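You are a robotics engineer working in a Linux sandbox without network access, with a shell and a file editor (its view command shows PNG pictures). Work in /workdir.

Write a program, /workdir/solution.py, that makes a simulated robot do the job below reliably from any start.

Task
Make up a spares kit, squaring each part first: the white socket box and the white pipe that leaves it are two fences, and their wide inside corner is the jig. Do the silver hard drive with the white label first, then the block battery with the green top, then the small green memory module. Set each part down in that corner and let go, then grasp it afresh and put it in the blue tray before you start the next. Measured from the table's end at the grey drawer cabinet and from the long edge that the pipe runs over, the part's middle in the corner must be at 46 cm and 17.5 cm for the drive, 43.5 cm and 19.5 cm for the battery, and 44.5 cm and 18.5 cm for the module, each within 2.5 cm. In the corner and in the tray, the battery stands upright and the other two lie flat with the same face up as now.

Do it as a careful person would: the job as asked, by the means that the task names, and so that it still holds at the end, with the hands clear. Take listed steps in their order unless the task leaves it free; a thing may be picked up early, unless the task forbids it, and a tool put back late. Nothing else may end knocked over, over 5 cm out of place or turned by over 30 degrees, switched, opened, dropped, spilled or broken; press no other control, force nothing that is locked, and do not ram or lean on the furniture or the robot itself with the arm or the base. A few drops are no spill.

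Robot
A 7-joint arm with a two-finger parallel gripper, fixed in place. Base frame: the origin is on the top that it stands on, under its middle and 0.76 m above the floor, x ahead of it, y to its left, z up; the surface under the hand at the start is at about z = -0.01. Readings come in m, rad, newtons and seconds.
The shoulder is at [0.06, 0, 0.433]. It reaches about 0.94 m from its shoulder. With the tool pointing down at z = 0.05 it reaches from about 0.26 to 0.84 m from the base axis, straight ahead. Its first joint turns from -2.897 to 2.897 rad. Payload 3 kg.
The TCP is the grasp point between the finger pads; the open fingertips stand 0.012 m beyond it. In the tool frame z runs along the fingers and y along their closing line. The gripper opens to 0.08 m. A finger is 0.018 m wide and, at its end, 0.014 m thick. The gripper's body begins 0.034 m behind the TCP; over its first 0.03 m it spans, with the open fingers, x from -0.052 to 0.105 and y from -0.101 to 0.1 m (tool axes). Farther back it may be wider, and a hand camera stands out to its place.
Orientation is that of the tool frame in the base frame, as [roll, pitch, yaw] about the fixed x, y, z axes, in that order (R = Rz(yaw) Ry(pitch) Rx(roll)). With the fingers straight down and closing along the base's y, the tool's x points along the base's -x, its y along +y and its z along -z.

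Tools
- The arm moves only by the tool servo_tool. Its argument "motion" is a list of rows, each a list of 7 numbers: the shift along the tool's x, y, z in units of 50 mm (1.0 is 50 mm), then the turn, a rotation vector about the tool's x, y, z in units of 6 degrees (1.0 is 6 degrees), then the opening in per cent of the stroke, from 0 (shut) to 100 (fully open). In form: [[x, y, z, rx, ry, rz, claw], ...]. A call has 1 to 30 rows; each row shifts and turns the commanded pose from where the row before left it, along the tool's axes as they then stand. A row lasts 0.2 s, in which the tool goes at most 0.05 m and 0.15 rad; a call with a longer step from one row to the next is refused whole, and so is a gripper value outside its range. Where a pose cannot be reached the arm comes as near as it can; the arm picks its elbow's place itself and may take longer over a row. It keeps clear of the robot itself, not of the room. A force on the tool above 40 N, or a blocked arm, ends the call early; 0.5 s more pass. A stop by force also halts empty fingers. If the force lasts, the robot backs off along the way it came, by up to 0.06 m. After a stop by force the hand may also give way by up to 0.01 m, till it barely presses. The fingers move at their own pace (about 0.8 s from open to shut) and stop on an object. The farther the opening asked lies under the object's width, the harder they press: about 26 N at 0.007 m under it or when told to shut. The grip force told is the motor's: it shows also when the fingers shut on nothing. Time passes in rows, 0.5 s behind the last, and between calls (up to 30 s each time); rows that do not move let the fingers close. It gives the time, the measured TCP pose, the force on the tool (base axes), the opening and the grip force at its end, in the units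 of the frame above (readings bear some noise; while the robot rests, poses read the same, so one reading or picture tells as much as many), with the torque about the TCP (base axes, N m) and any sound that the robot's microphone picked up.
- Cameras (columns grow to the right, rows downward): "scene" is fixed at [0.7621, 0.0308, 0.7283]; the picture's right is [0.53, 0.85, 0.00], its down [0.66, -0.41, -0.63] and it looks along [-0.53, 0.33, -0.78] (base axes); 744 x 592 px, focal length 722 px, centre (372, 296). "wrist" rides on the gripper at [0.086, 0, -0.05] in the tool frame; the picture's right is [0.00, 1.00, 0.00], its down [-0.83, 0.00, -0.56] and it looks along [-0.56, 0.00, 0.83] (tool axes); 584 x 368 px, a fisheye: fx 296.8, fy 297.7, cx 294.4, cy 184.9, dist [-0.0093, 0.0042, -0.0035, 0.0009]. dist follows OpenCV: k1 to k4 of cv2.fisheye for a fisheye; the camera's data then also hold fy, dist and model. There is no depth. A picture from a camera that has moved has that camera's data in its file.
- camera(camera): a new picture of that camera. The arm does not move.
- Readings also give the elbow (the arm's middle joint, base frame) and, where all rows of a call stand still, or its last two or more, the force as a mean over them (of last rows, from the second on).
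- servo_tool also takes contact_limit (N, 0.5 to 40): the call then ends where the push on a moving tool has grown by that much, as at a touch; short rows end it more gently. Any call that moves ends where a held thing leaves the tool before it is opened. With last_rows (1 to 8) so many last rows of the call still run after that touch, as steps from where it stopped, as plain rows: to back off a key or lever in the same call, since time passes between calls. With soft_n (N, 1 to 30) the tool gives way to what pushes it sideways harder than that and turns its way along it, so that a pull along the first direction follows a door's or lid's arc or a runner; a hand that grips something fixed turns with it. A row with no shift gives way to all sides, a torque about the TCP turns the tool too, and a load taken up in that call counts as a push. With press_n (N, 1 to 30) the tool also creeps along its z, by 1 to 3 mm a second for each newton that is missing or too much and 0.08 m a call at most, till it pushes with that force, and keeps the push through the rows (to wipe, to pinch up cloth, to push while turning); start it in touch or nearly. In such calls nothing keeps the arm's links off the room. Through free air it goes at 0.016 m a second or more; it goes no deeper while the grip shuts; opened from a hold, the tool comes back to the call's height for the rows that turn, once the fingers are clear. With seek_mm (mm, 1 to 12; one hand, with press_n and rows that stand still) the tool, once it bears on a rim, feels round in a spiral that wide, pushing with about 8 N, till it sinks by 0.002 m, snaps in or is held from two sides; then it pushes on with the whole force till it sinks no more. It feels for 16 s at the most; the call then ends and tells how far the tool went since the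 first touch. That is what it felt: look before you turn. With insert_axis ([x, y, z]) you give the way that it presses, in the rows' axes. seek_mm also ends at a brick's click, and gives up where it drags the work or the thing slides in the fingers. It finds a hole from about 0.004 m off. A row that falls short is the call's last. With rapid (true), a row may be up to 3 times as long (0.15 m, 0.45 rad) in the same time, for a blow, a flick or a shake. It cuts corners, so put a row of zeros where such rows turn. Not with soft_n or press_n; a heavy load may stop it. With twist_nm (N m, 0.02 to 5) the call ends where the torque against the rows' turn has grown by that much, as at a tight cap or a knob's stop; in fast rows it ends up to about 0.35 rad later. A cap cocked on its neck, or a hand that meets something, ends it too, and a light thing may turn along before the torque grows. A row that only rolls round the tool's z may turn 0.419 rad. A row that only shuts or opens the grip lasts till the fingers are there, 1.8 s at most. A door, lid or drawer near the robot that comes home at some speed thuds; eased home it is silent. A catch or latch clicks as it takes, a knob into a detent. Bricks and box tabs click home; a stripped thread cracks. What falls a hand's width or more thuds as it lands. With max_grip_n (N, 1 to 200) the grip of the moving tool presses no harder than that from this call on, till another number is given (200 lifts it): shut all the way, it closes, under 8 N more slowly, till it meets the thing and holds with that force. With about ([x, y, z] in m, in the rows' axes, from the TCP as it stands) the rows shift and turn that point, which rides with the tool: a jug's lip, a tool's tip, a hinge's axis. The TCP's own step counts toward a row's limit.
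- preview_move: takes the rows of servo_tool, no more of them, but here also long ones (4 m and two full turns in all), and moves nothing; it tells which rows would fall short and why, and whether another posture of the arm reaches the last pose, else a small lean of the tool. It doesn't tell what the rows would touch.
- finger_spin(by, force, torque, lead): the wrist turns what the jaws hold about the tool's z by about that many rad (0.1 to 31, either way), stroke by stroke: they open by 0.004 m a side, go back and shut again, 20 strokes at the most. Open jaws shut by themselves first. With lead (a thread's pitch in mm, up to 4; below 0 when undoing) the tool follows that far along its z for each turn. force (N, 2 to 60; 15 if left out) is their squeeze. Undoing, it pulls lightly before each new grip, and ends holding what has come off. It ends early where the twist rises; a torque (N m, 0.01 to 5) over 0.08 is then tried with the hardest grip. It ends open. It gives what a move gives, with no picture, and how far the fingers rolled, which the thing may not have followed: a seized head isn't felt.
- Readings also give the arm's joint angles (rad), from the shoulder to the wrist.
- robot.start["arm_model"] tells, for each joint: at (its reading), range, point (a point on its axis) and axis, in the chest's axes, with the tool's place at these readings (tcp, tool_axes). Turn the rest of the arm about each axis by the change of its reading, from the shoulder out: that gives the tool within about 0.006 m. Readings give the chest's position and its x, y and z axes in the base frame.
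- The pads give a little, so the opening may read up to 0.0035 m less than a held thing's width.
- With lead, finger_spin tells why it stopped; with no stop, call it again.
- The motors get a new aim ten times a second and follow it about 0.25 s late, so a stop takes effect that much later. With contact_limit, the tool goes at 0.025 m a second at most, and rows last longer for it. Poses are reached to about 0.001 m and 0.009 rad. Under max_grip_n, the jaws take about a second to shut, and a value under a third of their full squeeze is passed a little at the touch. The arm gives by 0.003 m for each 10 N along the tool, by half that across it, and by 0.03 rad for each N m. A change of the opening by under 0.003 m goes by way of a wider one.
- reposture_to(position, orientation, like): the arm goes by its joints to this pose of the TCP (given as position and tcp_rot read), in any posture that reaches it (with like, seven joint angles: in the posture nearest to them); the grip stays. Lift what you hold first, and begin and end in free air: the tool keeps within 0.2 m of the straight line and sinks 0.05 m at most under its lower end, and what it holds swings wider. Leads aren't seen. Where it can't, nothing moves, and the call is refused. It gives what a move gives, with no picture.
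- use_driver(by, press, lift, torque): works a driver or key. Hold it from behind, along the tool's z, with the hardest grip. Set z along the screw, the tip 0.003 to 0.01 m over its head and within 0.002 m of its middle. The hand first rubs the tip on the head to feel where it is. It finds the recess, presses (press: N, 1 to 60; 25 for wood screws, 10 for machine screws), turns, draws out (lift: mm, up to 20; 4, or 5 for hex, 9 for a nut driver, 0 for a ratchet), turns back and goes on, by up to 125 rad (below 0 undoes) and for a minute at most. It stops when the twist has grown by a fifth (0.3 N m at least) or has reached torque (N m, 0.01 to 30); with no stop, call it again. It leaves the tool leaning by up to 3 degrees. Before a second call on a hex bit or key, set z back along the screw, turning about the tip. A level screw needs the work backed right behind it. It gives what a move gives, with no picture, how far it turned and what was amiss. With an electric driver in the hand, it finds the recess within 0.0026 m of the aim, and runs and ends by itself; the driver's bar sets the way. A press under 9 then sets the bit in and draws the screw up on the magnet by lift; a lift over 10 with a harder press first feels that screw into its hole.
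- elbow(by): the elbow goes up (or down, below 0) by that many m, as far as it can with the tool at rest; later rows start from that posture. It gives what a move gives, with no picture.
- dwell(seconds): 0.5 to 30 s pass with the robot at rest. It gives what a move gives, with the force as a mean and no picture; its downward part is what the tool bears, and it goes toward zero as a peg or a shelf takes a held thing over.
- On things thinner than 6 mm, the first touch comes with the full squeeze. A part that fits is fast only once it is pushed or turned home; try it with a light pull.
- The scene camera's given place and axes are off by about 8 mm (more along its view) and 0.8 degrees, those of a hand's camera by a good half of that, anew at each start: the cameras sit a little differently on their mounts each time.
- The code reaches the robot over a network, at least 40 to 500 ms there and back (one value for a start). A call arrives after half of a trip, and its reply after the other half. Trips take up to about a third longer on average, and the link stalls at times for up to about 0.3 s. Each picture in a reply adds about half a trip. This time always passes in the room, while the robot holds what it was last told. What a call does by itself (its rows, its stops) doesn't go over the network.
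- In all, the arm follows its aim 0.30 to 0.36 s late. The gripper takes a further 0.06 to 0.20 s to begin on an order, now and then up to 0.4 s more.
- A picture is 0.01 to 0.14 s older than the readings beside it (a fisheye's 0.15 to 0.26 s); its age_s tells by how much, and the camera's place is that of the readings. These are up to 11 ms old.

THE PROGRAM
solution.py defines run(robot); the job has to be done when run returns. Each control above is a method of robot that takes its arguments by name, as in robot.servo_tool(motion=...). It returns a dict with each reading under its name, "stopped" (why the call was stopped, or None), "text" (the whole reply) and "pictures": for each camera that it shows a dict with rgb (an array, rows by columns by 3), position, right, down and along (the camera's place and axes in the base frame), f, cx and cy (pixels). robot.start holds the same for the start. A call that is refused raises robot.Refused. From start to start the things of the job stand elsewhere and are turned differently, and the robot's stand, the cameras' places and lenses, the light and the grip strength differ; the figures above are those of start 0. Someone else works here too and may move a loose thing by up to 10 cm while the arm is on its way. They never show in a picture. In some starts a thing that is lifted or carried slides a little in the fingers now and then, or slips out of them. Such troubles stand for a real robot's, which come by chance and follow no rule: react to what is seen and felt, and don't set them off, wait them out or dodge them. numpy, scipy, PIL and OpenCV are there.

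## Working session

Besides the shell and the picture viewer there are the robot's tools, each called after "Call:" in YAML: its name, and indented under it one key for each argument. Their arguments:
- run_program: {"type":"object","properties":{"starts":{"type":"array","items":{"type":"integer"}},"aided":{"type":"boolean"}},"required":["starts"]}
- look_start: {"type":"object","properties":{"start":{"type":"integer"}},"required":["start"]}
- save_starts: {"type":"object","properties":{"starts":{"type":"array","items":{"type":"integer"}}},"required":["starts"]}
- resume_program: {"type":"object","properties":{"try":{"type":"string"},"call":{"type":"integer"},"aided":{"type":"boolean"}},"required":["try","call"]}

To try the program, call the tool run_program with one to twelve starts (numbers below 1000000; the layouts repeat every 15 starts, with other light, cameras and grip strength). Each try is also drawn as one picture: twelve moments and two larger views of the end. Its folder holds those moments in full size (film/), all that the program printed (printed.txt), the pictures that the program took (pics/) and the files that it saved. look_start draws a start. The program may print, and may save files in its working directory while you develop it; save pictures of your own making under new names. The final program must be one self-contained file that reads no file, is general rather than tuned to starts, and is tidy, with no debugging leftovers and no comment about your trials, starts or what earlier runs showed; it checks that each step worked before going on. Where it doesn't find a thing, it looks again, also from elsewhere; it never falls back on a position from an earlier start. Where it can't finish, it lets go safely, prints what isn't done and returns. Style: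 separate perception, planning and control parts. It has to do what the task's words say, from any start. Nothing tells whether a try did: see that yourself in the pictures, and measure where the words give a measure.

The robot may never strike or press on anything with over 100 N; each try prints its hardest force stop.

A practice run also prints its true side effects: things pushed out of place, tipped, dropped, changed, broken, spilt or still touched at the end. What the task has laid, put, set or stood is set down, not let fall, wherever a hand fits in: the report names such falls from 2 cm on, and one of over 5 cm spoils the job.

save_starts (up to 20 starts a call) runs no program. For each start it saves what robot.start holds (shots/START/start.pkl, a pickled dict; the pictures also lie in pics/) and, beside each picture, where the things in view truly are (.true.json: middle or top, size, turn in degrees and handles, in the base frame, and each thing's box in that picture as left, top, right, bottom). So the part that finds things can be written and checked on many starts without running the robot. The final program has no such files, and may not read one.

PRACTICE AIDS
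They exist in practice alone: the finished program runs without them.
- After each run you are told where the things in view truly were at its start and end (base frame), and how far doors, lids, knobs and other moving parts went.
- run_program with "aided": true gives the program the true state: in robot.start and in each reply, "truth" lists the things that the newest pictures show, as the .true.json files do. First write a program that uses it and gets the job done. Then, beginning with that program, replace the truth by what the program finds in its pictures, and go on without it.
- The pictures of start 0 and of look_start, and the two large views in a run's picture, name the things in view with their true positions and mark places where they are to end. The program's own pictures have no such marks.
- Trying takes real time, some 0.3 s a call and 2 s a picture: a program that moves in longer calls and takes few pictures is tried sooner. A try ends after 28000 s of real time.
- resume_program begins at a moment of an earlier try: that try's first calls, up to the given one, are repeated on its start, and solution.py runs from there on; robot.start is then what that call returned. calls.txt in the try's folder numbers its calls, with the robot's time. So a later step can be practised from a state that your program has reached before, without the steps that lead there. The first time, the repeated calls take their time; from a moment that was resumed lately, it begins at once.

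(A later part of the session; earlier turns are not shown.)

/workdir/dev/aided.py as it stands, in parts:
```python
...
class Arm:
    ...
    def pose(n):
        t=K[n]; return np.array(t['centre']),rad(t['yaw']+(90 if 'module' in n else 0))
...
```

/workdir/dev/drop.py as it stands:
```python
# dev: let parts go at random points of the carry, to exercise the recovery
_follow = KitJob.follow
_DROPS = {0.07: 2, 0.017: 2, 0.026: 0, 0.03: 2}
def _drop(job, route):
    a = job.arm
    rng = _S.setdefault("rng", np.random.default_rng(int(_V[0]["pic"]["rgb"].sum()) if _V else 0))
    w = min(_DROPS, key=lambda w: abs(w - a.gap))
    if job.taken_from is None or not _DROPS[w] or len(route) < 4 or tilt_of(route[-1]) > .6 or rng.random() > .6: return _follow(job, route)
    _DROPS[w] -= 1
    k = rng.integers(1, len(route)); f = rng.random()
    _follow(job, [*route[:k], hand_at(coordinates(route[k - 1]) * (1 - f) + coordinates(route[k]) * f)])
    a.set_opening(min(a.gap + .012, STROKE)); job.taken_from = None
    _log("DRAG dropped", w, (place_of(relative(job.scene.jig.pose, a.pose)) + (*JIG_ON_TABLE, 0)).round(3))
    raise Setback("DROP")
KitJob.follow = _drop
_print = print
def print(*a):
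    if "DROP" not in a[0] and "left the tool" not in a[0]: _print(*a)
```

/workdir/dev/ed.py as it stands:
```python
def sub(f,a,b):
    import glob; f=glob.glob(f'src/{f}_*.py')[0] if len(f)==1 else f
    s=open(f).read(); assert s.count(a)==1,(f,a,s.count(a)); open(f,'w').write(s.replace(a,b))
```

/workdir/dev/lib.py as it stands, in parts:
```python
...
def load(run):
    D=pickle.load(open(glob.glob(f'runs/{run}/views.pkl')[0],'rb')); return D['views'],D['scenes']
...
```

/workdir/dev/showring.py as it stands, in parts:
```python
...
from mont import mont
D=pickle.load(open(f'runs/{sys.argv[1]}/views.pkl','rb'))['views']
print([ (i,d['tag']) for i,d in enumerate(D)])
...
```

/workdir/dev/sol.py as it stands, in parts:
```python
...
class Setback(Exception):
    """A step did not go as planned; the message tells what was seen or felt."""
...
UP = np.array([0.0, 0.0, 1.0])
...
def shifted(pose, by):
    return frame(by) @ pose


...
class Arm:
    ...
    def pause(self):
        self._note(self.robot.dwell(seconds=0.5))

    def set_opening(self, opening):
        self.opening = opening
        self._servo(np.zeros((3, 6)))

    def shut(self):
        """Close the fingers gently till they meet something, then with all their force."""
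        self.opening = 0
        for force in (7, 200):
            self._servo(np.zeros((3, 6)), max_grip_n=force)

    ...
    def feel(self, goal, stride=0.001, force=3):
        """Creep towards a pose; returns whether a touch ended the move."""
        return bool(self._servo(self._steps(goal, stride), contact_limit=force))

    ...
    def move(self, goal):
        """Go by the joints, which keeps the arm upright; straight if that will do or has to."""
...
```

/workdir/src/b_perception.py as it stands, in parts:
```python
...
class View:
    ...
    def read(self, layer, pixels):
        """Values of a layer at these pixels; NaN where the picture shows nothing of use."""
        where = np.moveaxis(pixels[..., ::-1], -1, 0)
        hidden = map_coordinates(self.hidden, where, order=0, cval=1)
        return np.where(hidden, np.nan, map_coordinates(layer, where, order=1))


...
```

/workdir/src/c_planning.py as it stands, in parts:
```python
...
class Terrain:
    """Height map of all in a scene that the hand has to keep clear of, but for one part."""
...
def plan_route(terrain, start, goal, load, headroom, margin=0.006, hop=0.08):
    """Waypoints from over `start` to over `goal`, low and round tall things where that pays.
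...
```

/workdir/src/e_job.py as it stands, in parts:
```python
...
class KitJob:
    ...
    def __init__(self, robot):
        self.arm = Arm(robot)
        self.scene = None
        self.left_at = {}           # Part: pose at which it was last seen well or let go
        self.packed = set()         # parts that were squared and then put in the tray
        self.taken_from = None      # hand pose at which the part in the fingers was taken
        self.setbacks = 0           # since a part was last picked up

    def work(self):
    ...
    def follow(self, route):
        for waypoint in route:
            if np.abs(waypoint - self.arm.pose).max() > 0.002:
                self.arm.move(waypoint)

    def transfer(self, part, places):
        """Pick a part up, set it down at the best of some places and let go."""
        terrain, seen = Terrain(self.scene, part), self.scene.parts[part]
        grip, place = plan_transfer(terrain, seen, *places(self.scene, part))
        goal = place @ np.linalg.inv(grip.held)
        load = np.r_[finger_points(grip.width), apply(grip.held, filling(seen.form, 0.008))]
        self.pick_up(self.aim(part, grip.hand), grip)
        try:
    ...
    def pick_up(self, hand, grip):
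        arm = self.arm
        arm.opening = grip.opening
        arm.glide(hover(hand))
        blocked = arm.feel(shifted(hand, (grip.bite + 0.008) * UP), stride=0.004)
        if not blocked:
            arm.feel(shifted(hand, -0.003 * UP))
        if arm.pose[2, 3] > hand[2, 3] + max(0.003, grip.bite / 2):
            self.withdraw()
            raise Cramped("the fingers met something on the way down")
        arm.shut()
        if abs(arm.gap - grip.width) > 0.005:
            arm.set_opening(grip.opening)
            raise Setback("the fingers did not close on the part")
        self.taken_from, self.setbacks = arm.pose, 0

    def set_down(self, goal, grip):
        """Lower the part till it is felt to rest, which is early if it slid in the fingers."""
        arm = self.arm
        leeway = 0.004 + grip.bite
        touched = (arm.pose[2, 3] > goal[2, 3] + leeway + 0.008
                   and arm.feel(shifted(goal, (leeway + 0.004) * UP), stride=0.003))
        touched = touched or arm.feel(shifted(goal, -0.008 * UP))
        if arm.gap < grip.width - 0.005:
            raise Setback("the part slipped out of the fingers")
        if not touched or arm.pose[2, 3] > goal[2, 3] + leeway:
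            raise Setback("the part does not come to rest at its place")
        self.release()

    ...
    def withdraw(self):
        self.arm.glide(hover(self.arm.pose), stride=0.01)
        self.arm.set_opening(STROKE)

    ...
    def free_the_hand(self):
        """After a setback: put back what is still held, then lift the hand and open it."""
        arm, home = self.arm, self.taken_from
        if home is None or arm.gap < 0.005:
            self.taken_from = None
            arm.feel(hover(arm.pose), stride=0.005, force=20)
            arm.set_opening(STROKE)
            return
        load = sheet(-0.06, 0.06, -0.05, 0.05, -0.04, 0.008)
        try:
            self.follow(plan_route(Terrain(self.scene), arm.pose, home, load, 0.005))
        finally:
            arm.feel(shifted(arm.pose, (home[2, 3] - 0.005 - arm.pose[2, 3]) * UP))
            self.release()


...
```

Call:
run_program:
  starts: [30,31,32,33,34,35,36,38]
  aided: true

```text
start 30: the program ran to its end; ended at 1086 s after 531 calls; force stops 1, the hardest at 40 N; side effects: none; picture: runs/021_start30/film.png
truly, at the start (base frame, m): spare hard drive middle [0.402, 0.315, -0.006], turned -127.0 degrees; blue parts tray top [0.275, 0.474, -0.007], turned -132.0 degrees; block battery middle [0.375, 0.225, 0.014], turned -9.0 degrees; spare memory module middle [0.275, 0.278, -0.008], turned -147.0 degrees; flux cleaner bottle trigger middle [0.423, 0.043, 0.17], turned to -0.0 degrees (shut 0.0, open 20.0); flux cleaner bottle middle [0.41, 0.071, 0.102], turned 115.0 degrees; insulating tape middle [0.509, 0.17, 0.0], turned -135.0 degrees; foam wiping pad middle [0.576, 0.237, 0.002]; block battery middle [0.367, 0.17, 0.014], turned -150.0 degrees
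truly, at the end (base frame, m): spare hard drive middle [0.297, 0.501, -0.002], turned 138.0 degrees; blue parts tray top [0.276, 0.475, -0.007], turned -132.0 degrees; block battery middle [0.209, 0.46, 0.018], turned 138.0 degrees; spare memory module middle [0.26, 0.421, -0.004], turned 48.0 degrees; socket box switch middle [0.517, 0.41, 0.035], turned to 12.0 degrees (shut -12.0, open 12.0); blue parts tray middle [0.276, 0.475, -0.001], turned -132.0 degrees; block battery middle [0.367, 0.17, 0.014], turned -150.0 degrees; flux cleaner bottle trigger middle [0.423, 0.043, 0.17], turned to -0.0 degrees (shut 0.0, open 20.0); dusting brush middle [0.151, 0.317, -0.006], turned -51.0 degrees; foam wiping pad middle [0.576, 0.237, 0.002]; flux cleaner bottle middle [0.41, 0.071, 0.102], turned 115.0 degrees; insulating tape middle [0.509, 0.17, 0.0], turned -135.0 degrees; hair dryer plug middle [0.665, 0.559, 0.039], turned -135.0 degrees
truly, parts that move: flux cleaner bottle trigger turns from 0 (shut) to 20 (open) degrees: -0 at the start, -0 to -0 on the way, -0 at the end; socket box switch turns from -12 (shut) to 12 (open) degrees: 12 at the start, 12 to 12 on the way, 12 at the end
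The kit is complete: all three parts were squared and are in the tray.

start 31: the program ran to its end; ended at 1594 s after 743 calls; force stops 0; side effects: none; picture: runs/021_start31/film.png
truly, at the start (base frame, m): spare hard drive middle [0.373, 0.394, -0.006], turned -127.0 degrees; orange work table top [0.751, 0.907, -0.01], turned -135.0 degrees; blue parts tray top [0.27, 0.479, -0.007], turned -132.0 degrees; block battery middle [0.388, 0.234, 0.014], turned -3.0 degrees; spare memory module middle [0.298, 0.281, -0.008], turned -147.0 degrees; flux cleaner bottle trigger middle [0.423, 0.043, 0.17], turned to -0.0 degrees (shut 0.0, open 20.0); socket box switch middle [0.517, 0.41, 0.035], turned to 12.0 degrees (shut -12.0, open 12.0); flux cleaner bottle middle [0.41, 0.071, 0.102], turned 115.0 degrees; foam wiping pad middle [0.576, 0.237, 0.002]; insulating tape middle [0.509, 0.17, 0.0], turned -135.0 degrees; block battery middle [0.362, 0.175, 0.014], turned -150.0 degrees; hair dryer plug middle [0.665, 0.559, 0.039], turned -135.0 degrees; blue parts tray middle [0.27, 0.479, -0.001], turned -132.0 degrees; dusting brush middle [0.146, 0.321, -0.006], turned -51.0 degrees
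truly, at the end (base frame, m): spare hard drive middle [0.292, 0.505, -0.002], turned -42.0 degrees; blue parts tray top [0.27, 0.479, -0.007], turned -132.0 degrees; block battery middle [0.203, 0.466, 0.018], turned -42.0 degrees; spare memory module middle [0.254, 0.429, -0.004], turned -132.0 degrees; socket box switch middle [0.517, 0.41, 0.035], turned to 12.0 degrees (shut -12.0, open 12.0); blue parts tray middle [0.27, 0.479, -0.001], turned -132.0 degrees; block battery middle [0.362, 0.175, 0.014], turned -150.0 degrees; dusting brush middle [0.146, 0.321, -0.006], turned -51.0 degrees; flux cleaner bottle trigger middle [0.423, 0.043, 0.17], turned to -0.0 degrees (shut 0.0, open 20.0); foam wiping pad middle [0.548, 0.213, 0.002]; flux cleaner bottle middle [0.41, 0.071, 0.102], turned 115.0 degrees; insulating tape middle [0.509, 0.17, 0.0], turned -135.0 degrees; hair dryer plug middle [0.665, 0.559, 0.039], turned -135.0 degrees
truly, parts that move: flux cleaner bottle trigger turns from 0 (shut) to 20 (open) degrees: -0 at the start, -0 to -0 on the way, -0 at the end; socket box switch turns from -12 (shut) to 12 (open) degrees: 12 at the start, 12 to 12 on the way, 12 at the end
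The kit is complete: all three parts were squared and are in the tray.

start 32: the program ran to its end; ended at 854 s after 448 calls; force stops 0; side effects: none; picture: runs/021_start32/film.png
truly, at the start (base frame, m): spare hard drive middle [0.278, 0.377, 0.004], turned 8.0 degrees; orange work table top [-0.372, 0.29, 0.0], turned 0.0 degrees; blue parts tray top [0.27, 0.189, 0.003], turned 3.0 degrees; block battery middle [0.37, 0.496, 0.024], turned 0.0 degrees; spare memory module middle [0.495, 0.402, 0.002], turned -12.0 degrees; hair dryer plug middle [-0.065, 0.475, 0.049], turned 0.0 degrees; network plug middle [-0.134, 0.586, 0.005], turned -47.0 degrees; network plug middle [-0.163, 0.573, 0.005], turned -17.0 degrees; usb plug middle [-0.273, 0.541, 0.004], turned 178.0 degrees; three-pin plug middle [-0.265, 0.621, 0.02], turned 25.0 degrees; phone charger usb plug middle [-0.308, 0.575, 0.012], turned -179.0 degrees; slim disc drive middle [-0.294, 0.38, 0.027], turned -4.0 degrees; spare white lead middle [-0.32, 0.597, 0.016]; socket box switch middle [0.145, 0.476, 0.045], turned to 12.0 degrees (shut -12.0, open 12.0); blue network lead middle [-0.312, 0.616, 0.014]; phone charger middle [-0.341, 0.574, 0.012], turned -179.0 degrees
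truly, at the end (base frame, m): spare hard drive middle [0.301, 0.192, 0.008], turned -177.0 degrees; orange work table top [-0.372, 0.29, 0.0], turned 0.0 degrees; blue parts tray top [0.27, 0.189, 0.003], turned 3.0 degrees; block battery middle [0.332, 0.144, 0.028], turned -177.0 degrees; spare memory module middle [0.212, 0.215, 0.006], turned 93.0 degrees; block battery middle [0.42, 0.469, 0.024], turned -15.0 degrees; flux cleaner bottle trigger middle [0.47, 0.669, 0.18], turned to -0.0 degrees (shut 0.0, open 20.0); socket box switch middle [0.145, 0.476, 0.045], turned to 12.0 degrees (shut -12.0, open 12.0); flux cleaner bottle middle [0.46, 0.64, 0.112], turned -110.0 degrees; dusting brush middle [0.469, 0.213, 0.004], turned 84.0 degrees; blue parts tray middle [0.27, 0.189, 0.009], turned 3.0 degrees; insulating tape middle [0.32, 0.64, 0.01], turned 0.0 degrees; foam wiping pad middle [0.225, 0.64, 0.012]
truly, parts that move: socket box switch turns from -12 (shut) to 12 (open) degrees: 12 at the start, 12 to 12 on the way, 12 at the end; flux cleaner bottle trigger turns from 0 (shut) to 20 (open) degrees: -0 at the start, -0 to -0 on the way, -0 at the end; top spares cabinet drawer slides from 0 (shut) to 355 (open) mm: 0 at the start, 0 to 0 on the way, 0 at the end; second spares cabinet drawer slides from 0 (shut) to 355 (open) mm: 0 at the start, 0 to 0 on the way, 0 at the end
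Setback: the part slipped out of the fingers
The kit is complete: all three parts were squared and are in the tray.

start 33: the program ran to its end; ended at 1478 s after 796 calls; force stops 0; side effects: none; picture: runs/021_start33/film.png
truly, at the start (base frame, m): spare hard drive middle [0.442, 0.31, 0.004], turned 8.0 degrees; orange work table top [-0.272, 0.19, 0.0], turned 0.0 degrees; blue parts tray top [0.399, 0.12, 0.003], turned 3.0 degrees; block battery middle [0.5, 0.38, 0.024], turned -139.0 degrees; spare memory module middle [0.603, 0.314, 0.002], turned -12.0 degrees; blue parts tray middle [0.399, 0.12, 0.009], turned 3.0 degrees; dusting brush middle [0.598, 0.144, 0.004], turned 84.0 degrees; block battery middle [0.549, 0.4, 0.024], turned -15.0 degrees; socket box switch middle [0.245, 0.376, 0.045], turned to 12.0 degrees (shut -12.0, open 12.0)
truly, at the end (base frame, m): spare hard drive middle [0.369, 0.098, 0.007], turned 85.0 degrees; orange work table top [-0.272, 0.19, 0.0], turned 0.0 degrees; blue parts tray top [0.401, 0.093, 0.003], turned -5.0 degrees; block battery middle [0.459, 0.126, 0.028], turned -95.0 degrees; spare memory module middle [0.446, 0.065, 0.005], turned 175.0 degrees; block battery middle [0.549, 0.4, 0.024], turned -15.0 degrees; flux cleaner bottle trigger middle [0.57, 0.569, 0.18], turned to -0.0 degrees (shut 0.0, open 20.0); flux cleaner bottle middle [0.56, 0.54, 0.112], turned -110.0 degrees; dusting brush middle [0.598, 0.144, 0.004], turned 84.0 degrees; socket box switch middle [0.245, 0.376, 0.045], turned to 12.0 degrees (shut -12.0, open 12.0); blue parts tray middle [0.401, 0.093, 0.009], turned -5.0 degrees; insulating tape middle [0.42, 0.54, 0.01], turned 0.0 degrees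; foam wiping pad middle [0.325, 0.54, 0.012]
truly, parts that move: socket box switch turns from -12 (shut) to 12 (open) degrees: 12 at the start, 12 to 12 on the way, 12 at the end; flux cleaner bottle trigger turns from 0 (shut) to 20 (open) degrees: -0 at the start, -0 to -0 on the way, -0 at the end; top spares cabinet drawer slides from 0 (shut) to 355 (open) mm: 0 at the start, 0 to 0 on the way, 0 at the end; second spares cabinet drawer slides from 0 (shut) to 355 (open) mm: 0 at the start, 0 to 0 on the way, 0 at the end
Setback: the tray is not where it was
The kit is complete: all three parts were squared and are in the tray.

start 34: the program ran to its end; ended at 835 s after 453 calls; force stops 0; side effects: none; picture: runs/021_start34/film.png
truly, at the start (base frame, m): spare hard drive middle [0.358, 0.438, -0.006], turned -127.0 degrees; orange work table top [0.751, 0.978, -0.01], turned -135.0 degrees; blue parts tray top [0.221, 0.599, -0.007], turned -132.0 degrees; block battery middle [0.39, 0.368, 0.014], turned -121.0 degrees; spare memory module middle [0.237, 0.322, -0.008], turned -147.0 degrees; flux cleaner bottle trigger middle [0.423, 0.114, 0.17], turned to -0.0 degrees (shut 0.0, open 20.0); flux cleaner bottle middle [0.41, 0.142, 0.102], turned 115.0 degrees; block battery middle [0.313, 0.295, 0.014], turned -150.0 degrees; insulating tape middle [0.509, 0.241, 0.0], turned -135.0 degrees; socket box switch middle [0.517, 0.48, 0.035], turned to 12.0 degrees (shut -12.0, open 12.0); foam wiping pad middle [0.576, 0.308, 0.002]; dusting brush middle [0.097, 0.441, -0.006], turned -51.0 degrees; blue parts tray middle [0.221, 0.599, -0.001], turned -132.0 degrees
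truly, at the end (base frame, m): spare hard drive middle [0.241, 0.624, -0.002], turned -42.0 degrees; blue parts tray top [0.221, 0.599, -0.007], turned -132.0 degrees; block battery middle [0.213, 0.531, 0.018], turned -42.0 degrees; spare memory module middle [0.17, 0.576, -0.004], turned 48.0 degrees; socket box switch middle [0.517, 0.48, 0.035], turned to 12.0 degrees (shut -12.0, open 12.0); blue parts tray middle [0.221, 0.599, -0.001], turned -132.0 degrees; block battery middle [0.313, 0.295, 0.014], turned -150.0 degrees; dusting brush middle [0.097, 0.441, -0.006], turned -51.0 degrees; hair dryer plug middle [0.665, 0.629, 0.039], turned -135.0 degrees; flux cleaner bottle trigger middle [0.423, 0.114, 0.17], turned to -0.0 degrees (shut 0.0, open 20.0); foam wiping pad middle [0.576, 0.308, 0.002]; flux cleaner bottle middle [0.41, 0.142, 0.102], turned 115.0 degrees; insulating tape middle [0.509, 0.241, 0.0], turned -135.0 degrees
truly, parts that move: flux cleaner bottle trigger turns from 0 (shut) to 20 (open) degrees: -0 at the start, -0 to -0 on the way, -0 at the end; socket box switch turns from -12 (shut) to 12 (open) degrees: 12 at the start, 12 to 12 on the way, 12 at the end; top spares cabinet drawer slides from 0 (shut) to 355 (open) mm: 0 at the start, 0 to 0 on the way, 0 at the end
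The kit is complete: all three parts were squared and are in the tray.

start 35: the program ran to its end; ended at 1144 s after 622 calls; force stops 0; side effects: none; picture: runs/021_start35/film.png
truly, at the start (base frame, m): spare hard drive middle [0.404, 0.482, -0.006], turned -126.0 degrees; orange work table top [0.751, 0.978, -0.01], turned -135.0 degrees; blue parts tray top [0.267, 0.593, -0.007], turned -132.0 degrees; block battery middle [0.438, 0.344, 0.014], turned -74.0 degrees; spare memory module middle [0.276, 0.335, -0.008], turned -147.0 degrees; block battery middle [0.359, 0.289, 0.014], turned -150.0 degrees; flux cleaner bottle trigger middle [0.423, 0.114, 0.17], turned to -0.0 degrees (shut 0.0, open 20.0); flux cleaner bottle middle [0.41, 0.142, 0.102], turned 115.0 degrees; dusting brush middle [0.143, 0.435, -0.006], turned -51.0 degrees; socket box switch middle [0.517, 0.48, 0.035], turned to 12.0 degrees (shut -12.0, open 12.0); insulating tape middle [0.509, 0.241, 0.0], turned -135.0 degrees; blue parts tray middle [0.267, 0.593, -0.001], turned -132.0 degrees; foam wiping pad middle [0.576, 0.308, 0.002]
truly, at the end (base frame, m): spare hard drive middle [0.245, 0.571, -0.002], turned -42.0 degrees; blue parts tray top [0.268, 0.593, -0.007], turned -132.0 degrees; block battery middle [0.274, 0.663, 0.018], turned -42.0 degrees; spare memory module middle [0.318, 0.612, -0.004], turned -132.0 degrees; socket box switch middle [0.517, 0.48, 0.035], turned to 12.0 degrees (shut -12.0, open 12.0); blue parts tray middle [0.268, 0.593, -0.001], turned -132.0 degrees; block battery middle [0.359, 0.289, 0.014], turned -150.0 degrees; hair dryer plug middle [0.665, 0.629, 0.039], turned -135.0 degrees; dusting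 brush middle [0.143, 0.435, -0.006], turned -51.0 degrees; foam wiping pad middle [0.576, 0.308, 0.002]; insulating tape middle [0.509, 0.241, 0.0], turned -135.0 degrees; flux cleaner bottle trigger middle [0.423, 0.114, 0.17], turned to -0.0 degrees (shut 0.0, open 20.0); flux cleaner bottle middle [0.41, 0.142, 0.102], turned 115.0 degrees
truly, parts that move: flux cleaner bottle trigger turns from 0 (shut) to 20 (open) degrees: -0 at the start, -0 to -0 on the way, -0 at the end; socket box switch turns from -12 (shut) to 12 (open) degrees: 12 at the start, 12 to 12 on the way, 12 at the end
The kit is complete: all three parts were squared and are in the tray.

start 36: the program ran to its end; ended at 1369 s after 655 calls; force stops 0; side effects: none; picture: runs/021_start36/film.png
truly, at the start (base frame, m): spare hard drive middle [0.384, 0.305, -0.006], turned -127.0 degrees; orange work table top [0.751, 0.907, -0.01], turned -135.0 degrees; blue parts tray top [0.206, 0.461, -0.007], turned -132.0 degrees; block battery middle [0.328, 0.221, 0.014], turned -15.0 degrees; spare memory module middle [0.231, 0.292, -0.008], turned -147.0 degrees; socket box switch middle [0.517, 0.41, 0.035], turned to 12.0 degrees (shut -12.0, open 12.0); blue parts tray middle [0.206, 0.461, -0.001], turned -132.0 degrees; block battery middle [0.298, 0.157, 0.014], turned -150.0 degrees; flux cleaner bottle trigger middle [0.423, 0.043, 0.17], turned to -0.0 degrees (shut 0.0, open 20.0); flux cleaner bottle middle [0.41, 0.071, 0.102], turned 115.0 degrees; dusting brush middle [0.082, 0.303, -0.006], turned -51.0 degrees; insulating tape middle [0.509, 0.17, 0.0], turned -135.0 degrees; foam wiping pad middle [0.576, 0.237, 0.002]
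truly, at the end (base frame, m): spare hard drive middle [0.226, 0.485, -0.002], turned 138.0 degrees; blue parts tray top [0.206, 0.461, -0.007], turned -132.0 degrees; block battery middle [0.139, 0.448, 0.018], turned -42.0 degrees; spare memory module middle [0.191, 0.406, -0.004], turned -132.0 degrees; socket box switch middle [0.517, 0.41, 0.035], turned to 12.0 degrees (shut -12.0, open 12.0); blue parts tray middle [0.206, 0.461, -0.001], turned -132.0 degrees; block battery middle [0.298, 0.157, 0.014], turned -150.0 degrees; flux cleaner bottle trigger middle [0.423, 0.043, 0.17], turned to -0.0 degrees (shut 0.0, open 20.0); dusting brush middle [0.082, 0.303, -0.006], turned -51.0 degrees; flux cleaner bottle middle [0.41, 0.071, 0.102], turned 115.0 degrees; insulating tape middle [0.509, 0.17, 0.0], turned -135.0 degrees; foam wiping pad middle [0.576, 0.237, 0.002]
truly, parts that move: socket box switch turns from -12 (shut) to 12 (open) degrees: 12 at the start, 12 to 12 on the way, 12 at the end; flux cleaner bottle trigger turns from 0 (shut) to 20 (open) degrees: -0 at the start, -0 to -0 on the way, -0 at the end
The kit is complete: all three parts were squared and are in the tray.

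start 38: the program ran to its end; ended at 2050 s after 930 calls; force stops 0; side effects: none; picture: runs/021_start38/film.png
truly, at the start (base frame, m): spare hard drive middle [0.544, 0.01, -0.006], turned -172.0 degrees; blue parts tray top [0.471, 0.23, -0.007], turned -177.0 degrees; block battery middle [0.39, -0.016, 0.014], turned -28.0 degrees; spare memory module middle [0.317, 0.045, -0.008], turned 168.0 degrees; flux cleaner bottle trigger middle [0.33, -0.219, 0.17], turned to -0.0 degrees (shut 0.0, open 20.0); flux cleaner bottle middle [0.34, -0.19, 0.102], turned 70.0 degrees; insulating tape middle [0.48, -0.19, 0.0], turned 180.0 degrees; foam wiping pad middle [0.575, -0.19, 0.002]; block battery middle [0.321, -0.05, 0.014], turned 165.0 degrees
truly, at the end (base frame, m): spare hard drive middle [0.44, 0.229, -0.002], turned 93.0 degrees; blue parts tray top [0.471, 0.23, -0.007], turned -177.0 degrees; block battery middle [0.526, 0.273, 0.018], turned -87.0 degrees; spare memory module middle [0.521, 0.209, -0.004], turned -177.0 degrees; socket box switch middle [0.655, -0.026, 0.035], turned to 12.0 degrees (shut -12.0, open 12.0); blue parts tray middle [0.471, 0.23, -0.001], turned -177.0 degrees; block battery middle [0.321, -0.05, 0.014], turned 165.0 degrees; flux cleaner bottle trigger middle [0.33, -0.219, 0.17], turned to -0.0 degrees (shut 0.0, open 20.0); flux cleaner bottle middle [0.34, -0.19, 0.102], turned 70.0 degrees; dusting brush middle [0.272, 0.206, -0.006], turned -96.0 degrees; foam wiping pad middle [0.575, -0.19, 0.002]; insulating tape middle [0.48, -0.19, 0.0], turned 180.0 degrees
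truly, parts that move: flux cleaner bottle trigger turns from 0 (shut) to 20 (open) degrees: -0 at the start, -0 to -0 on the way, -0 at the end; socket box switch turns from -12 (shut) to 12 (open) degrees: 12 at the start, 12 to 12 on the way, 12 at the end; top spares cabinet drawer slides from 0 (shut) to 355 (open) mm: 0 at the start, 0 to 0 on the way, 0 at the end; second spares cabinet drawer slides from 0 (shut) to 355 (open) mm: 0 at the start, 0 to 0 on the way, 0 at the end
The kit is complete: all three parts were squared and are in the tray.
```

```bash
cd /workdir; for s in 30 31 32 33 34 35 36 38; do echo -n "$s: $(grep -c 'SETBACK in work' runs/021_start$s/log.txt) "; done; echo; cat > dev/br2.sh <<'EOF'
# compact event list of a run: one line per drop / close sighting / drag / odd setback
grep -v '   \.' runs/$1/log.txt | grep 'ASTRAY\|DRAG\|SETBACK\|STOP\|REFUSED\|PLAN' | grep -v "work DROP\|STOP.*left the tool\|plan_transfer" | awk '/ASTRAY/{a=$0;next}{if(a)print a;a="";print}END{if(a)print a}' | grep -v "PLAN.* off-\?0 p0 c[0-2]\." | sed 's/; the commanded.*//; s/SETBACK in work//; s/stopped in row//; s/the held thing left the tool/SLIP/' | cut -c1-${2:-130}
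EOF
for s in 30 31 33; do echo == $s; sh dev/br2.sh 021_start$s; done
```

```text
30: 5 31: 6 32: 3 33: 8 34: 3 35: 5 36: 5 38: 10 
== 30
[126 c62] DRAG dropped 0.07 [0.279 0.251 0.055]
[199 c101] ASTRAY pic25 drive7 [ 0.437  0.311 -0.01 ] y23 t0 q0.96 err [-0.3 -0.3] 0d tilt 0 m0.85
[282 c139] DRAG dropped 0.07 [0.288 0.303 0.036]
[357 c180] ASTRAY pic38 drive7 [ 0.407  0.353 -0.01 ] y137 t0 q0.98 err [ 0.1 -0.5] -0d tilt 0 m0.91
[357 c180] PLAN w0.07 b0.007 off24 p0 c4.2 -> [ 0.6314  0.3778 -0.0098] tilt 0
[381 c188] STOP  19: the force on the tool passed its limit at 40 N (the readings are from after the stop)
[491 c247] PLAN w0.017 b0.018 off3 p0 c9.1 -> [ 0.5911  0.3772 -0.0098] tilt 0
[538 c265] DRAG dropped 0.017 [0.362 0.189 0.079]
[620 c301] ASTRAY pic58 battery45 [ 0.538  0.328 -0.01 ] y117 t0 q0.79 err [-0.5  0.3] 0d tilt 0 m0.59
[620 c301] PLAN w0.017 b0.025 off0 p0 c3.5 -> [ 0.5925  0.3757 -0.0098] tilt 0
[795 c380] DRAG dropped 0.03 [0.242 0.248 0.034]
[868 c420] ASTRAY pic78 module2 [ 0.412  0.283 -0.01 ] y49 t0 q1.00 err [-0.1 -0.2] 0d tilt 0 m0.94
[894 c432] DRAG dropped 0.03 [0.277 0.227 0.038]
[967 c469] ASTRAY pic89 module2 [ 0.454  0.293 -0.01 ] y38 t0 q0.99 err [-0.2  0.2] 0d tilt 0 m0.89
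[1014 c491] PLAN w0.03 b0.002 off8 p0 c2.5 -> [ 0.2581  0.4198 -0.0068] tilt 0
== 31
[135 c63] DRAG dropped 0.07 [0.299 0.317 0.068]
[207 c102] ASTRAY pic25 drive7 [ 0.405  0.372 -0.01 ] y63 t0 q0.90 err [0.  0.3] -1d tilt 0 m0.76
[238 c116] DRAG dropped 0.07 [0.355 0.178 0.068]
[311 c153] ASTRAY pic36 drive7 [ 0.518  0.295 -0.01 ] y164 t0 q0.82 err [-0.   0.2] -1d tilt 0 m0.60
[311 c153] DRAG [0.518  0.2952 0.0094] [-0.056 -0.016  0.   ]
[411 c199] ASTRAY pic47 drive7 [ 0.493  0.288 -0.01 ] y165 t0 q0.85 err [-0.1  0.1] -0d tilt 0 m0.68
[411 c199] PLAN w0.07 b0.007 off34 p0 c6.9 -> [ 0.6319  0.3777 -0.0098] tilt 0
[488 c231]   4: SLIP
[562 c269] ASTRAY pic60 drive7 [ 0.632  0.378 -0.01 ] y134 t0 q0.75 err [0.3 0.3] 0d tilt 0 m0.50
[631 c299]  SLIP
[701 c333] ASTRAY pic73 drive7 [ 0.413  0.329 -0.01 ] y135 t0 q0.89 err [0.8 0.1] -1d tilt 0 m0.75
[701 c333] PLAN w0.07 b0.007 off-0 p0 c3.0 -> [ 0.6319  0.3777 -0.0098] tilt 0
[825 c394] PLAN w0.017 b0.033 off0 p0 c3.1 -> [ 0.593   0.3786 -0.0098] tilt 0
[877 c413] DRAG dropped 0.017 [0.402 0.183 0.074]
[962 c451] ASTRAY pic93 battery17 [ 0.601  0.377 -0.01 ] y45 t0 q0.81 err [-0.9 -1.7] -90d tilt 90 m0.62
[962 c451] DRAG [0.6011 0.3773 0.0194] [0.048 0.    0.   ]
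[1078 c500] ASTRAY pic104 battery17 [ 0.647  0.377 -0.01 ] y45 t0 q0.79 err [-0.5 -1. ] -90d tilt 90 m0.59
[1078 c500] PLAN w0.026 b0.007 off12 p8 c12.8 -> [0.3601 0.3447 0.0123] tilt 74
[1224 c562] ASTRAY pic115 battery45 [ 0.364  0.36  -0.011] y164 t0 q0.74 err [-0.3 -0.3] -1d tilt 0 m0.44
[1408 c643] DRAG dropped 0.03 [0.193 0.296 0.025]
[1477 c679] ASTRAY pic135 module2 [ 0.344  0.283 -0.01 ] y159 t0 q0.92 err [ 0.2 -0.1] 0d tilt 0 m0.68
[1521 c701] PLAN w0.03 b0.002 off23 p0 c4.8 -> [ 0.2537  0.4305 -0.0068] tilt 0
== 33
[115 c62]  SLIP
[170 c96] ASTRAY pic25 drive7 [0.442 0.311 0.   ] y7 t0 q0.99 err [0.5 0. ] 0d tilt 0 m0.95
[204 c112]  SLIP
[265 c149] ASTRAY pic36 drive7 [0.355 0.437 0.   ] y138 t0 q0.91 err [-0.4  0.5] 0d tilt 0 m0.80
[265 c149] PLAN w0.07 b0.007 off12 p0 c2.6 -> [0.1861 0.4795 0.    ] tilt 0
[294 c163] DRAG dropped 0.07 [0.341 0.179 0.069]
[356 c199] ASTRAY pic47 drive7 [0.302 0.464 0.023] y27 t25 q0.83 err [-0.2 -1.4] 5d tilt 25 m0.62
[356 c199] DRAG [0.3022 0.4665 0.042 ] [ 0.048 -0.024  0.   ]
[436 c241] ASTRAY pic58 drive7 [0.327 0.458 0.   ] y28 t0 q0.88 err [0.1 0. ] 0d tilt 0 m0.70
[436 c241] PLAN w0.07 b0.007 off-12 p0 c4.3 -> [0.1861 0.4795 0.    ] tilt 0
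[577 c319] DRAG dropped 0.017 [0.31  0.195 0.067]
[650 c356] ASTRAY pic78 battery45 [0.339 0.445 0.   ] y83 t0 q0.93 err [0.5 0.4] 0d tilt 0 m0.80
[733 c391] DRAG dropped 0.017 [0.31  0.195 0.07 ]
[804 c428] ASTRAY pic91 battery45 [0.34  0.447 0.   ] y90 t0 q0.90 err [0.1 0.6] -0d tilt 0 m0.75
[894 c470]  the tray is not where it was
[1016 c537] ASTRAY pic110 battery45 [0.211 0.46  0.   ] y95 t0 q0.89 err [-0.3  0.1] -0d tilt 0 m0.74
[1165 c614] DRAG dropped 0.03 [0.225 0.264 0.026]
[1228 c651] ASTRAY pic130 module2 [0.426 0.376 0.   ] y14 t0 q1.00 err [0.  0.7] -0d tilt 0 m0.93
[1276 c675] PLAN w0.03 b0.002 off23 p0 c5.1 -> [0.4457 0.0655 0.003 ] tilt 0
[1304 c691] DRAG dropped 0.03 [0.235 0.326 0.026]
[1368 c730] ASTRAY pic143 module2 [0.395 0.325 0.   ] y150 t0 q0.99 err [-0.1  0.4] -0d tilt 0 m0.92
[1410 c753] PLAN w0.03 b0.002 off23 p0 c5.1 -> [0.4457 0.0652 0.003 ] tilt 0
```

```bash
cd /workdir && grep -B6 -A4 "c188\] STOP" runs/021_start30/log.txt | cut -c1-175; cat > dev/moved.py <<'EOF'
# moved.py run name : when a thing moved
import sys,pickle,numpy as np
V=pickle.load(open(f'runs/{sys.argv[1]}/views.pkl','rb'))['views']; last=None
for i,d in enumerate(V):
    for t in d['truth']:
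        if sys.argv[2] in t['name'] and 'centre' in t:
            if last and np.linalg.norm(np.subtract(t['centre'],last[2]))>.002: print(last,'->',i,d['t'],t['centre'],t.get('yaw'))
            last=(i,d['t'],t['centre'],t.get('yaw'))
EOF
python3 dev/moved.py 021_start31 foam; python3 dev/moved.py 021_start33 tray;  grep -B16 "c470\] TRAY" runs/021_start33/log.txt | sed 's/ q \[.*//' | cut -c1-150
```

```text
[370 c183]    . servo_tool 1  [0.3886, 0.3702, 0.062] F [0.2, 0.3, 0.3] gap 0.0801 q [ 0.86  0.66 -0.01  2.31  0.04  0.17  1.57] 
[371 c184]    . dwell 0  [0.3887, 0.3702, 0.062] F [0.3, 0.7, -0.1] gap 0.0801 q [ 0.86  0.66 -0.01  2.31  0.04  0.17  1.57] 
[371 c185] LOOK pic38 drive7 [ 0.407  0.353 -0.01 ] y137 t0 q1.00 err [ 0.3 -0.8] -0d tilt 0 m0.91 moved 0.3
[373 c186]    . servo_tool 1  [0.3898, 0.3697, 0.0621] F [-0.7, 1.1, -0.5] gap 0.0801 q [ 0.86  0.66 -0.01  2.31  0.04  0.18  1.57] 
[376 c187]    . servo_tool 12 3 [0.3905, 0.3696, 0.0183] F [0.2, -0.5, 0.6] gap 0.0801 q [ 0.86  0.79 -0.01  2.24  0.04  0.12  1.56] 
[381 c188]    . servo_tool 19 3 [0.39, 0.3687, 0.0024] F [-0.9, -0.2, -0.5] gap 0.0801 q [0.84 0.83 0.   2.22 0.05 0.09 1.56] stopped in row 19: the force on the tool passed i
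[381 c188] STOP stopped in row 19: the force on the tool passed its limit at 40 N (the readings are from after the stop); the commanded pose is now the measured one
[383 c189]    . servo_tool 3  [0.3901, 0.3687, 0.0025] F [-0.7, -0.3, 0.4] gap 0.0699 q [0.84 0.83 0.   2.22 0.05 0.09 1.56] 
[385 c190]    . servo_tool 3  [0.3902, 0.3687, 0.0026] F [0.1, 0.5, 0.7] gap 0.0694 q [0.85 0.83 0.   2.22 0.05 0.09 1.56] 
[385 c190]    . route [19. 19. 59. 59. 59. 58. 58.]
[388 c191]    . servo_tool 2  [0.39, 0.3685, 0.0184] F [-0.7, 0.2, -0.7] gap 0.0696 q [0.85 0.79 0.   2.24 0.06 0.11 1.55] 
(25, 214.3, [0.576, 0.237, 0.002], None) -> 26 251.6 [0.553, 0.217, 0.004] None
(36, 321.5, [0.553, 0.217, 0.004], None) -> 37 352.5 [0.548, 0.213, 0.002] None
(93, 864.4, [0.399, 0.12, 0.009], 3.0) -> 94 894.2 [0.401, 0.093, 0.009] -5.0
[866 c455]    . servo_tool 1  [0.212, 0.4504, 0.0842] F [0.1, 0.0, -0.2] gap 0.027
[868 c456]    . servo_tool 5 3 [0.2121, 0.4523, 0.0649] F [0.3, 0.1, 0.7] gap 0.027
[875 c457]    . servo_tool 30 3 [0.212, 0.4523, 0.0368] F [0.6, -0.3, 0.4] gap 0.027
[878 c458]    . servo_tool 14 3 [0.2118, 0.4519, 0.0215] F [0.7, -0.2, 0.2] gap 0.027
[881 c459]    . servo_tool 3  [0.2117, 0.4518, 0.0213] F [0.5, -0.4, 0.4] gap 0.0171
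[882 c460]    . servo_tool 3  [0.2117, 0.4518, 0.0213] F [0.0, 0.7, 0.2] gap 0.0167
[882 c460]    . route [72. 74. 76. 56. 56. 56. 74. 74.]
[885 c461]    . servo_tool 4  [0.2113, 0.4518, 0.072] F [0.2, 0.9, -0.1] gap 0.0167
[886 c462]    . reposture_to 0  [0.2725, 0.4594, 0.0744] F [0.8, -0.4, -0.1] gap 0.0167
[887 c463]    . reposture_to 0  [0.332, 0.4675, 0.0755] F [0.6, 0.2, -0.1] gap 0.0167
[888 c464]    . reposture_to 0  [0.3561, 0.4073, 0.0573] F [-0.6, 1.1, 3.9] gap 0.0074
[890 c465]    . reposture_to 0  [0.3801, 0.346, 0.0572] F [0.0, 1.2, 2.7] gap 0.0074
[891 c466]    . reposture_to 0  [0.4046, 0.2854, 0.0572] F [-1.1, 1.2, 3.0] gap 0.0074
[892 c467]    . reposture_to 0  [0.4279, 0.2235, 0.0736] F [-0.1, -0.1, -0.1] gap 0.0074
[893 c468]    . reposture_to 0  [0.4521, 0.1629, 0.0741] F [-1.3, 0.5, -0.6] gap 0.0074
[894 c469]    . dwell 0  [0.452, 0.1629, 0.0741] F [-0.8, 0.1, -1.4] gap 0.0074
[894 c470] TRAY pic94 tray 0.57
```

```bash
cd /workdir && python3 - <<'EOF'
import sys; sys.path.insert(0,'dev')
from ed import sub
sub('e','''        self.taken_from = None      # hand pose at which the part in the fingers was taken
''','''        self.grip = None            # by which the part in the fingers was taken
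''')
sub('e','''                self.arm.move(waypoint)

''','''                self.arm.move(waypoint)
            if self.grip is not None:
                self.confirm_grip()

    def confirm_grip(self):
        if abs(self.arm.gap - self.grip.width) > 0.005:
            raise Setback("the fingers do not hold the part by its sides")

''')
sub('e','''        arm.shut()
        if abs(arm.gap - grip.width) > 0.005:
            arm.set_opening(grip.opening)
            raise Setback("the fingers did not close on the part")
        self.taken_from, self.setbacks = arm.pose, 0
''','''        arm.shut()
        self.grip = replace(grip, hand=arm.pose)
        self.confirm_grip()
        self.setbacks = 0
''')
sub('e','''        if arm.gap < grip.width - 0.005:
            raise Setback("the part slipped out of the fingers")
''','''        self.confirm_grip()
''')
sub('e','''        self.taken_from = None
        self.withdraw()
''','''        self.grip = None
        self.withdraw()
''')
sub('e','''        """After a setback: put back what is still held, then lift the hand and open it."""
        arm, home = self.arm, self.taken_from
        if home is None or arm.gap < 0.005:
            self.taken_from = None
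''','''        """After a setback, get the hand empty, open and up.

        A part that is still held goes back to where it was taken, or straight down if it slid.
        """
        arm = self.arm
        arm.pause()
        if self.grip is None or arm.gap < 0.001:
            self.grip = None
''')
sub('e','''            self.follow(plan_route(Terrain(self.scene), arm.pose, home, load, 0.005))
        finally:
            arm.feel(shifted(arm.pose, (home[2, 3] - 0.005 - arm.pose[2, 3]) * UP))
''','''            self.confirm_grip()
            self.follow(plan_route(Terrain(self.scene), arm.pose, self.grip.hand, load, 0.005))
        finally:
            arm.feel(shifted(arm.pose, (self.scene.jig.pose - arm.pose)[2, 3] * UP))
''')
s=open('dev/drop.py').read().replace('taken_from','grip'); open('dev/drop.py','w').write(s)
EOF
grep -n taken_from src/*.py; for s in 32 35 36 38; do echo == $s; sh dev/br2.sh 021_start$s 110 | grep -v "PLAN.* c[0-4]\."; done
```

```text
== 32
[116 c62] DRAG dropped 0.07 [0.281 0.263 0.046]
[183 c100] ASTRAY pic25 drive7 [0.268 0.478 0.   ] y31 t0 q0.94 err [0.1 0.6] -0d tilt 0 m0.85
[222 c117] DRAG dropped 0.07 [0.456 0.161 0.068]
[292 c156] ASTRAY pic36 drive7 [0.094 0.579 0.   ] y83 t0 q0.91 err [0.1 0. ] -0d tilt 0 m0.73
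[443 c236]  the part slipped out of the fingers
[521 c274] ASTRAY pic56 battery45 [0.114 0.553 0.   ] y90 t0 q0.91 err [-0.2  0.6] 0d tilt 0 m0.79
[698 c359] DRAG [0.1009 0.5674 0.0143] [-0.008  0.024  0.   ]
== 35
[119 c63] DRAG dropped 0.07 [0.318 0.245 0.073]
[180 c99] ASTRAY pic25 drive7 [0.467 0.406 0.012] y74 t22 q0.87 err [0.3 0.6] -4d tilt 22 m0.66
[180 c99] DRAG [0.4655 0.4037 0.0306] [-0.072  0.032  0.   ]
[270 c146] ASTRAY pic36 drive7 [ 0.438  0.412 -0.01 ] y82 t0 q0.80 err [-0.7 -0.1] -0d tilt 2 m0.59
[301 c161] DRAG dropped 0.07 [0.409 0.174 0.069]
[369 c202] ASTRAY pic47 drive7 [ 0.618  0.419 -0.001] y109 t11 q0.87 err [-1.  0.] -1d tilt 10 m0.70
[369 c202] DRAG [0.619  0.4199 0.0179] [0.048 0.032 0.   ]
[457 c249] ASTRAY pic58 drive7 [ 0.644  0.441 -0.01 ] y115 t0 q0.93 err [-0.5  0.1] -0d tilt 0 m0.84
[598 c324] DRAG dropped 0.017 [0.37  0.178 0.073]
[676 c362] ASTRAY pic78 battery45 [ 0.552  0.395 -0.01 ] y120 t0 q0.69 err [-0.3 -0.5] -1d tilt 0 m0.45
[874 c466] DRAG dropped 0.03 [0.349 0.455 0.043]
[939 c504] ASTRAY pic100 module2 [0.335 0.582 0.005] y138 t20 q0.82 err [ 0.2 -0.1] -0d tilt 19 m0.65
[939 c504] PLAN w0.03 b0.002 off12 p20 c14.1 -> [ 0.3851  0.4948 -0.0098] tilt 0
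[969 c518] DRAG dropped 0.03 [0.316 0.384 0.046]
[1033 c557] ASTRAY pic111 module2 [ 0.373  0.511 -0.01 ] y63 t0 q0.99 err [-0.  -0.3] -0d tilt 0 m0.94
== 36
[306 c151] DRAG dropped 0.017 [0.386 0.17  0.074]
[395 c191] ASTRAY pic36 battery17 [ 0.545  0.311 -0.01 ] y45 t0 q0.77 err [1.1 0.7] -90d tilt 90 m0.56
[395 c191] DRAG [0.5451 0.3107 0.0196] [-0.032  0.     0.   ]
[503 c235] ASTRAY pic47 battery17 [ 0.518  0.311 -0.01 ] y45 t0 q0.84 err [0.9 1.1] -90d tilt 90 m0.67
[503 c235] PLAN w0.026 b0.009 off-3 p20 c14.0 -> [0.3318 0.28   0.0125] tilt 62
[645 c295] ASTRAY pic58 battery45 [ 0.34   0.288 -0.01 ] y136 t0 q0.82 err [-0.4 -0.4] 1d tilt 0 m0.62
[684 c310] DRAG dropped 0.017 [0.307 0.197 0.061]
[766 c349] ASTRAY pic69 battery45 [ 0.495  0.292 -0.01 ] y135 t0 q0.86 err [-0.3  0.1] 0d tilt 0 m0.70
[989 c455] DRAG dropped 0.03 [0.289 0.274 0.037]
[1058 c492] ASTRAY pic91 module2 [ 0.423  0.34  -0.01 ] y136 t0 q1.00 err [-0.  -0.5] -0d tilt 0 m0.94
[1058 c492] PLAN w0.03 b0.002 off-21 p8 c11.1 -> [ 0.6124  0.3761 -0.0096] tilt 8
[1089 c506]  SLIP
[1159 c546] ASTRAY pic102 module2 [ 0.511  0.306 -0.01 ] y10 t0 q0.99 err [ 0.4 -0.1] 0d tilt 0 m0.93
[1159 c546] PLAN w0.03 b0.002 off23 p0 c6.6 -> [ 0.6124  0.3761 -0.0096] tilt 0
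[1194 c561]  SLIP
[1264 c598] ASTRAY pic113 module2 [ 0.628  0.368 -0.01 ] y106 t0 q1.00 err [-0.1 -0.1] 0d tilt 0 m0.95
== 38
[133 c64] DRAG dropped 0.07 [0.331 0.208 0.068]
[202 c101] ASTRAY pic25 drive7 [ 0.576 -0.086  0.013] y43 t27 q0.86 err [1.4 1.1] -0d tilt 27 m0.65
[202 c101] PLAN w0.07 b0.004 off3 p0 c5.5 -> [ 0.5083 -0.019  -0.0097] tilt 27
[235 c115] DRAG dropped 0.07 [0.253 0.237 0.042]
[307 c155] ASTRAY pic36 drive7 [ 0.506 -0.053 -0.01 ] y-0 t0 q0.94 err [0.5 0.5] -0d tilt 0 m0.87
[528 c257] DRAG dropped 0.017 [0.308 0.287 0.056]
[617 c299] ASTRAY pic58 battery45 [ 0.562 -0.003 -0.01 ] y87 t0 q0.81 err [-0.2 -0.2] 0d tilt 0 m0.62
[715 c339] DRAG dropped 0.017 [0.285 0.48  0.074]
[801 c378] ASTRAY pic71 battery45 [ 0.536  0.19  -0.007] y92 t0 q0.82 err [0.2 0.1] -0d tilt 0 m0.63
[846 c396]  SLIP
[933 c435] ASTRAY pic82 battery17 [ 0.625 -0.106  0.   ] y0 t27 q0.76 err [2.7 0.3] -90d tilt 63 m0.53
[933 c435] DRAG [ 0.612  -0.1056  0.0248] [-0.056  0.016  0.   ]
[1046 c483] ASTRAY pic93 battery17 [ 0.581 -0.098 -0.01 ] y-0 t0 q0.81 err [-1.6 -0.1] 90d tilt 90 m0.63
[1046 c483] PLAN w0.026 b0.007 off12 p8 c15.4 -> [0.4331 0.074  0.0124] tilt 74
[1088 c495]  SLIP
[1178 c536] ASTRAY pic104 battery17 [ 0.588 -0.097 -0.01 ] y-0 t0 q0.81 err [-1.2  0. ] 90d tilt 90 m0.63
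[1214 c546]   2: SLIP
[1301 c584] ASTRAY pic115 battery17 [ 0.588 -0.097 -0.01 ] y-1 t0 q0.84 err [-1.2 -0.6] -90d tilt 90 m0.68
[1341 c596]  SLIP
[1426 c634] ASTRAY pic126 battery17 [ 0.562 -0.074 -0.01 ] y165 t0 q0.90 err [-1.2  0.2] -90d tilt 90 m0.78
[1426 c634] PLAN w0.026 b0.007 off12 p8 c13.6 -> [0.4331 0.074  0.0124] tilt 74
[1566 c690] ASTRAY pic137 battery45 [ 0.447  0.078 -0.01 ] y104 t0 q0.82 err [ 0.1 -0.4] 0d tilt 0 m0.63
[1710 c756] PLAN w0.03 b0.002 off2 p8 c5.7 -> [ 0.6992 -0.1171 -0.0097] tilt 8
[1748 c772]  SLIP
[1824 c815] ASTRAY pic157 module2 [ 0.502 -0.063 -0.01 ] y143 t0 q1.00 err [0.5 0.2] 0d tilt 0 m0.96
[1857 c829] DRAG dropped 0.03 [0.329 0.189 0.043]
[1926 c865] ASTRAY pic168 module2 [ 0.58  -0.101 -0.01 ] y-1 t0 q0.99 err [0.7 0.1] -0d tilt 0 m0.95
```

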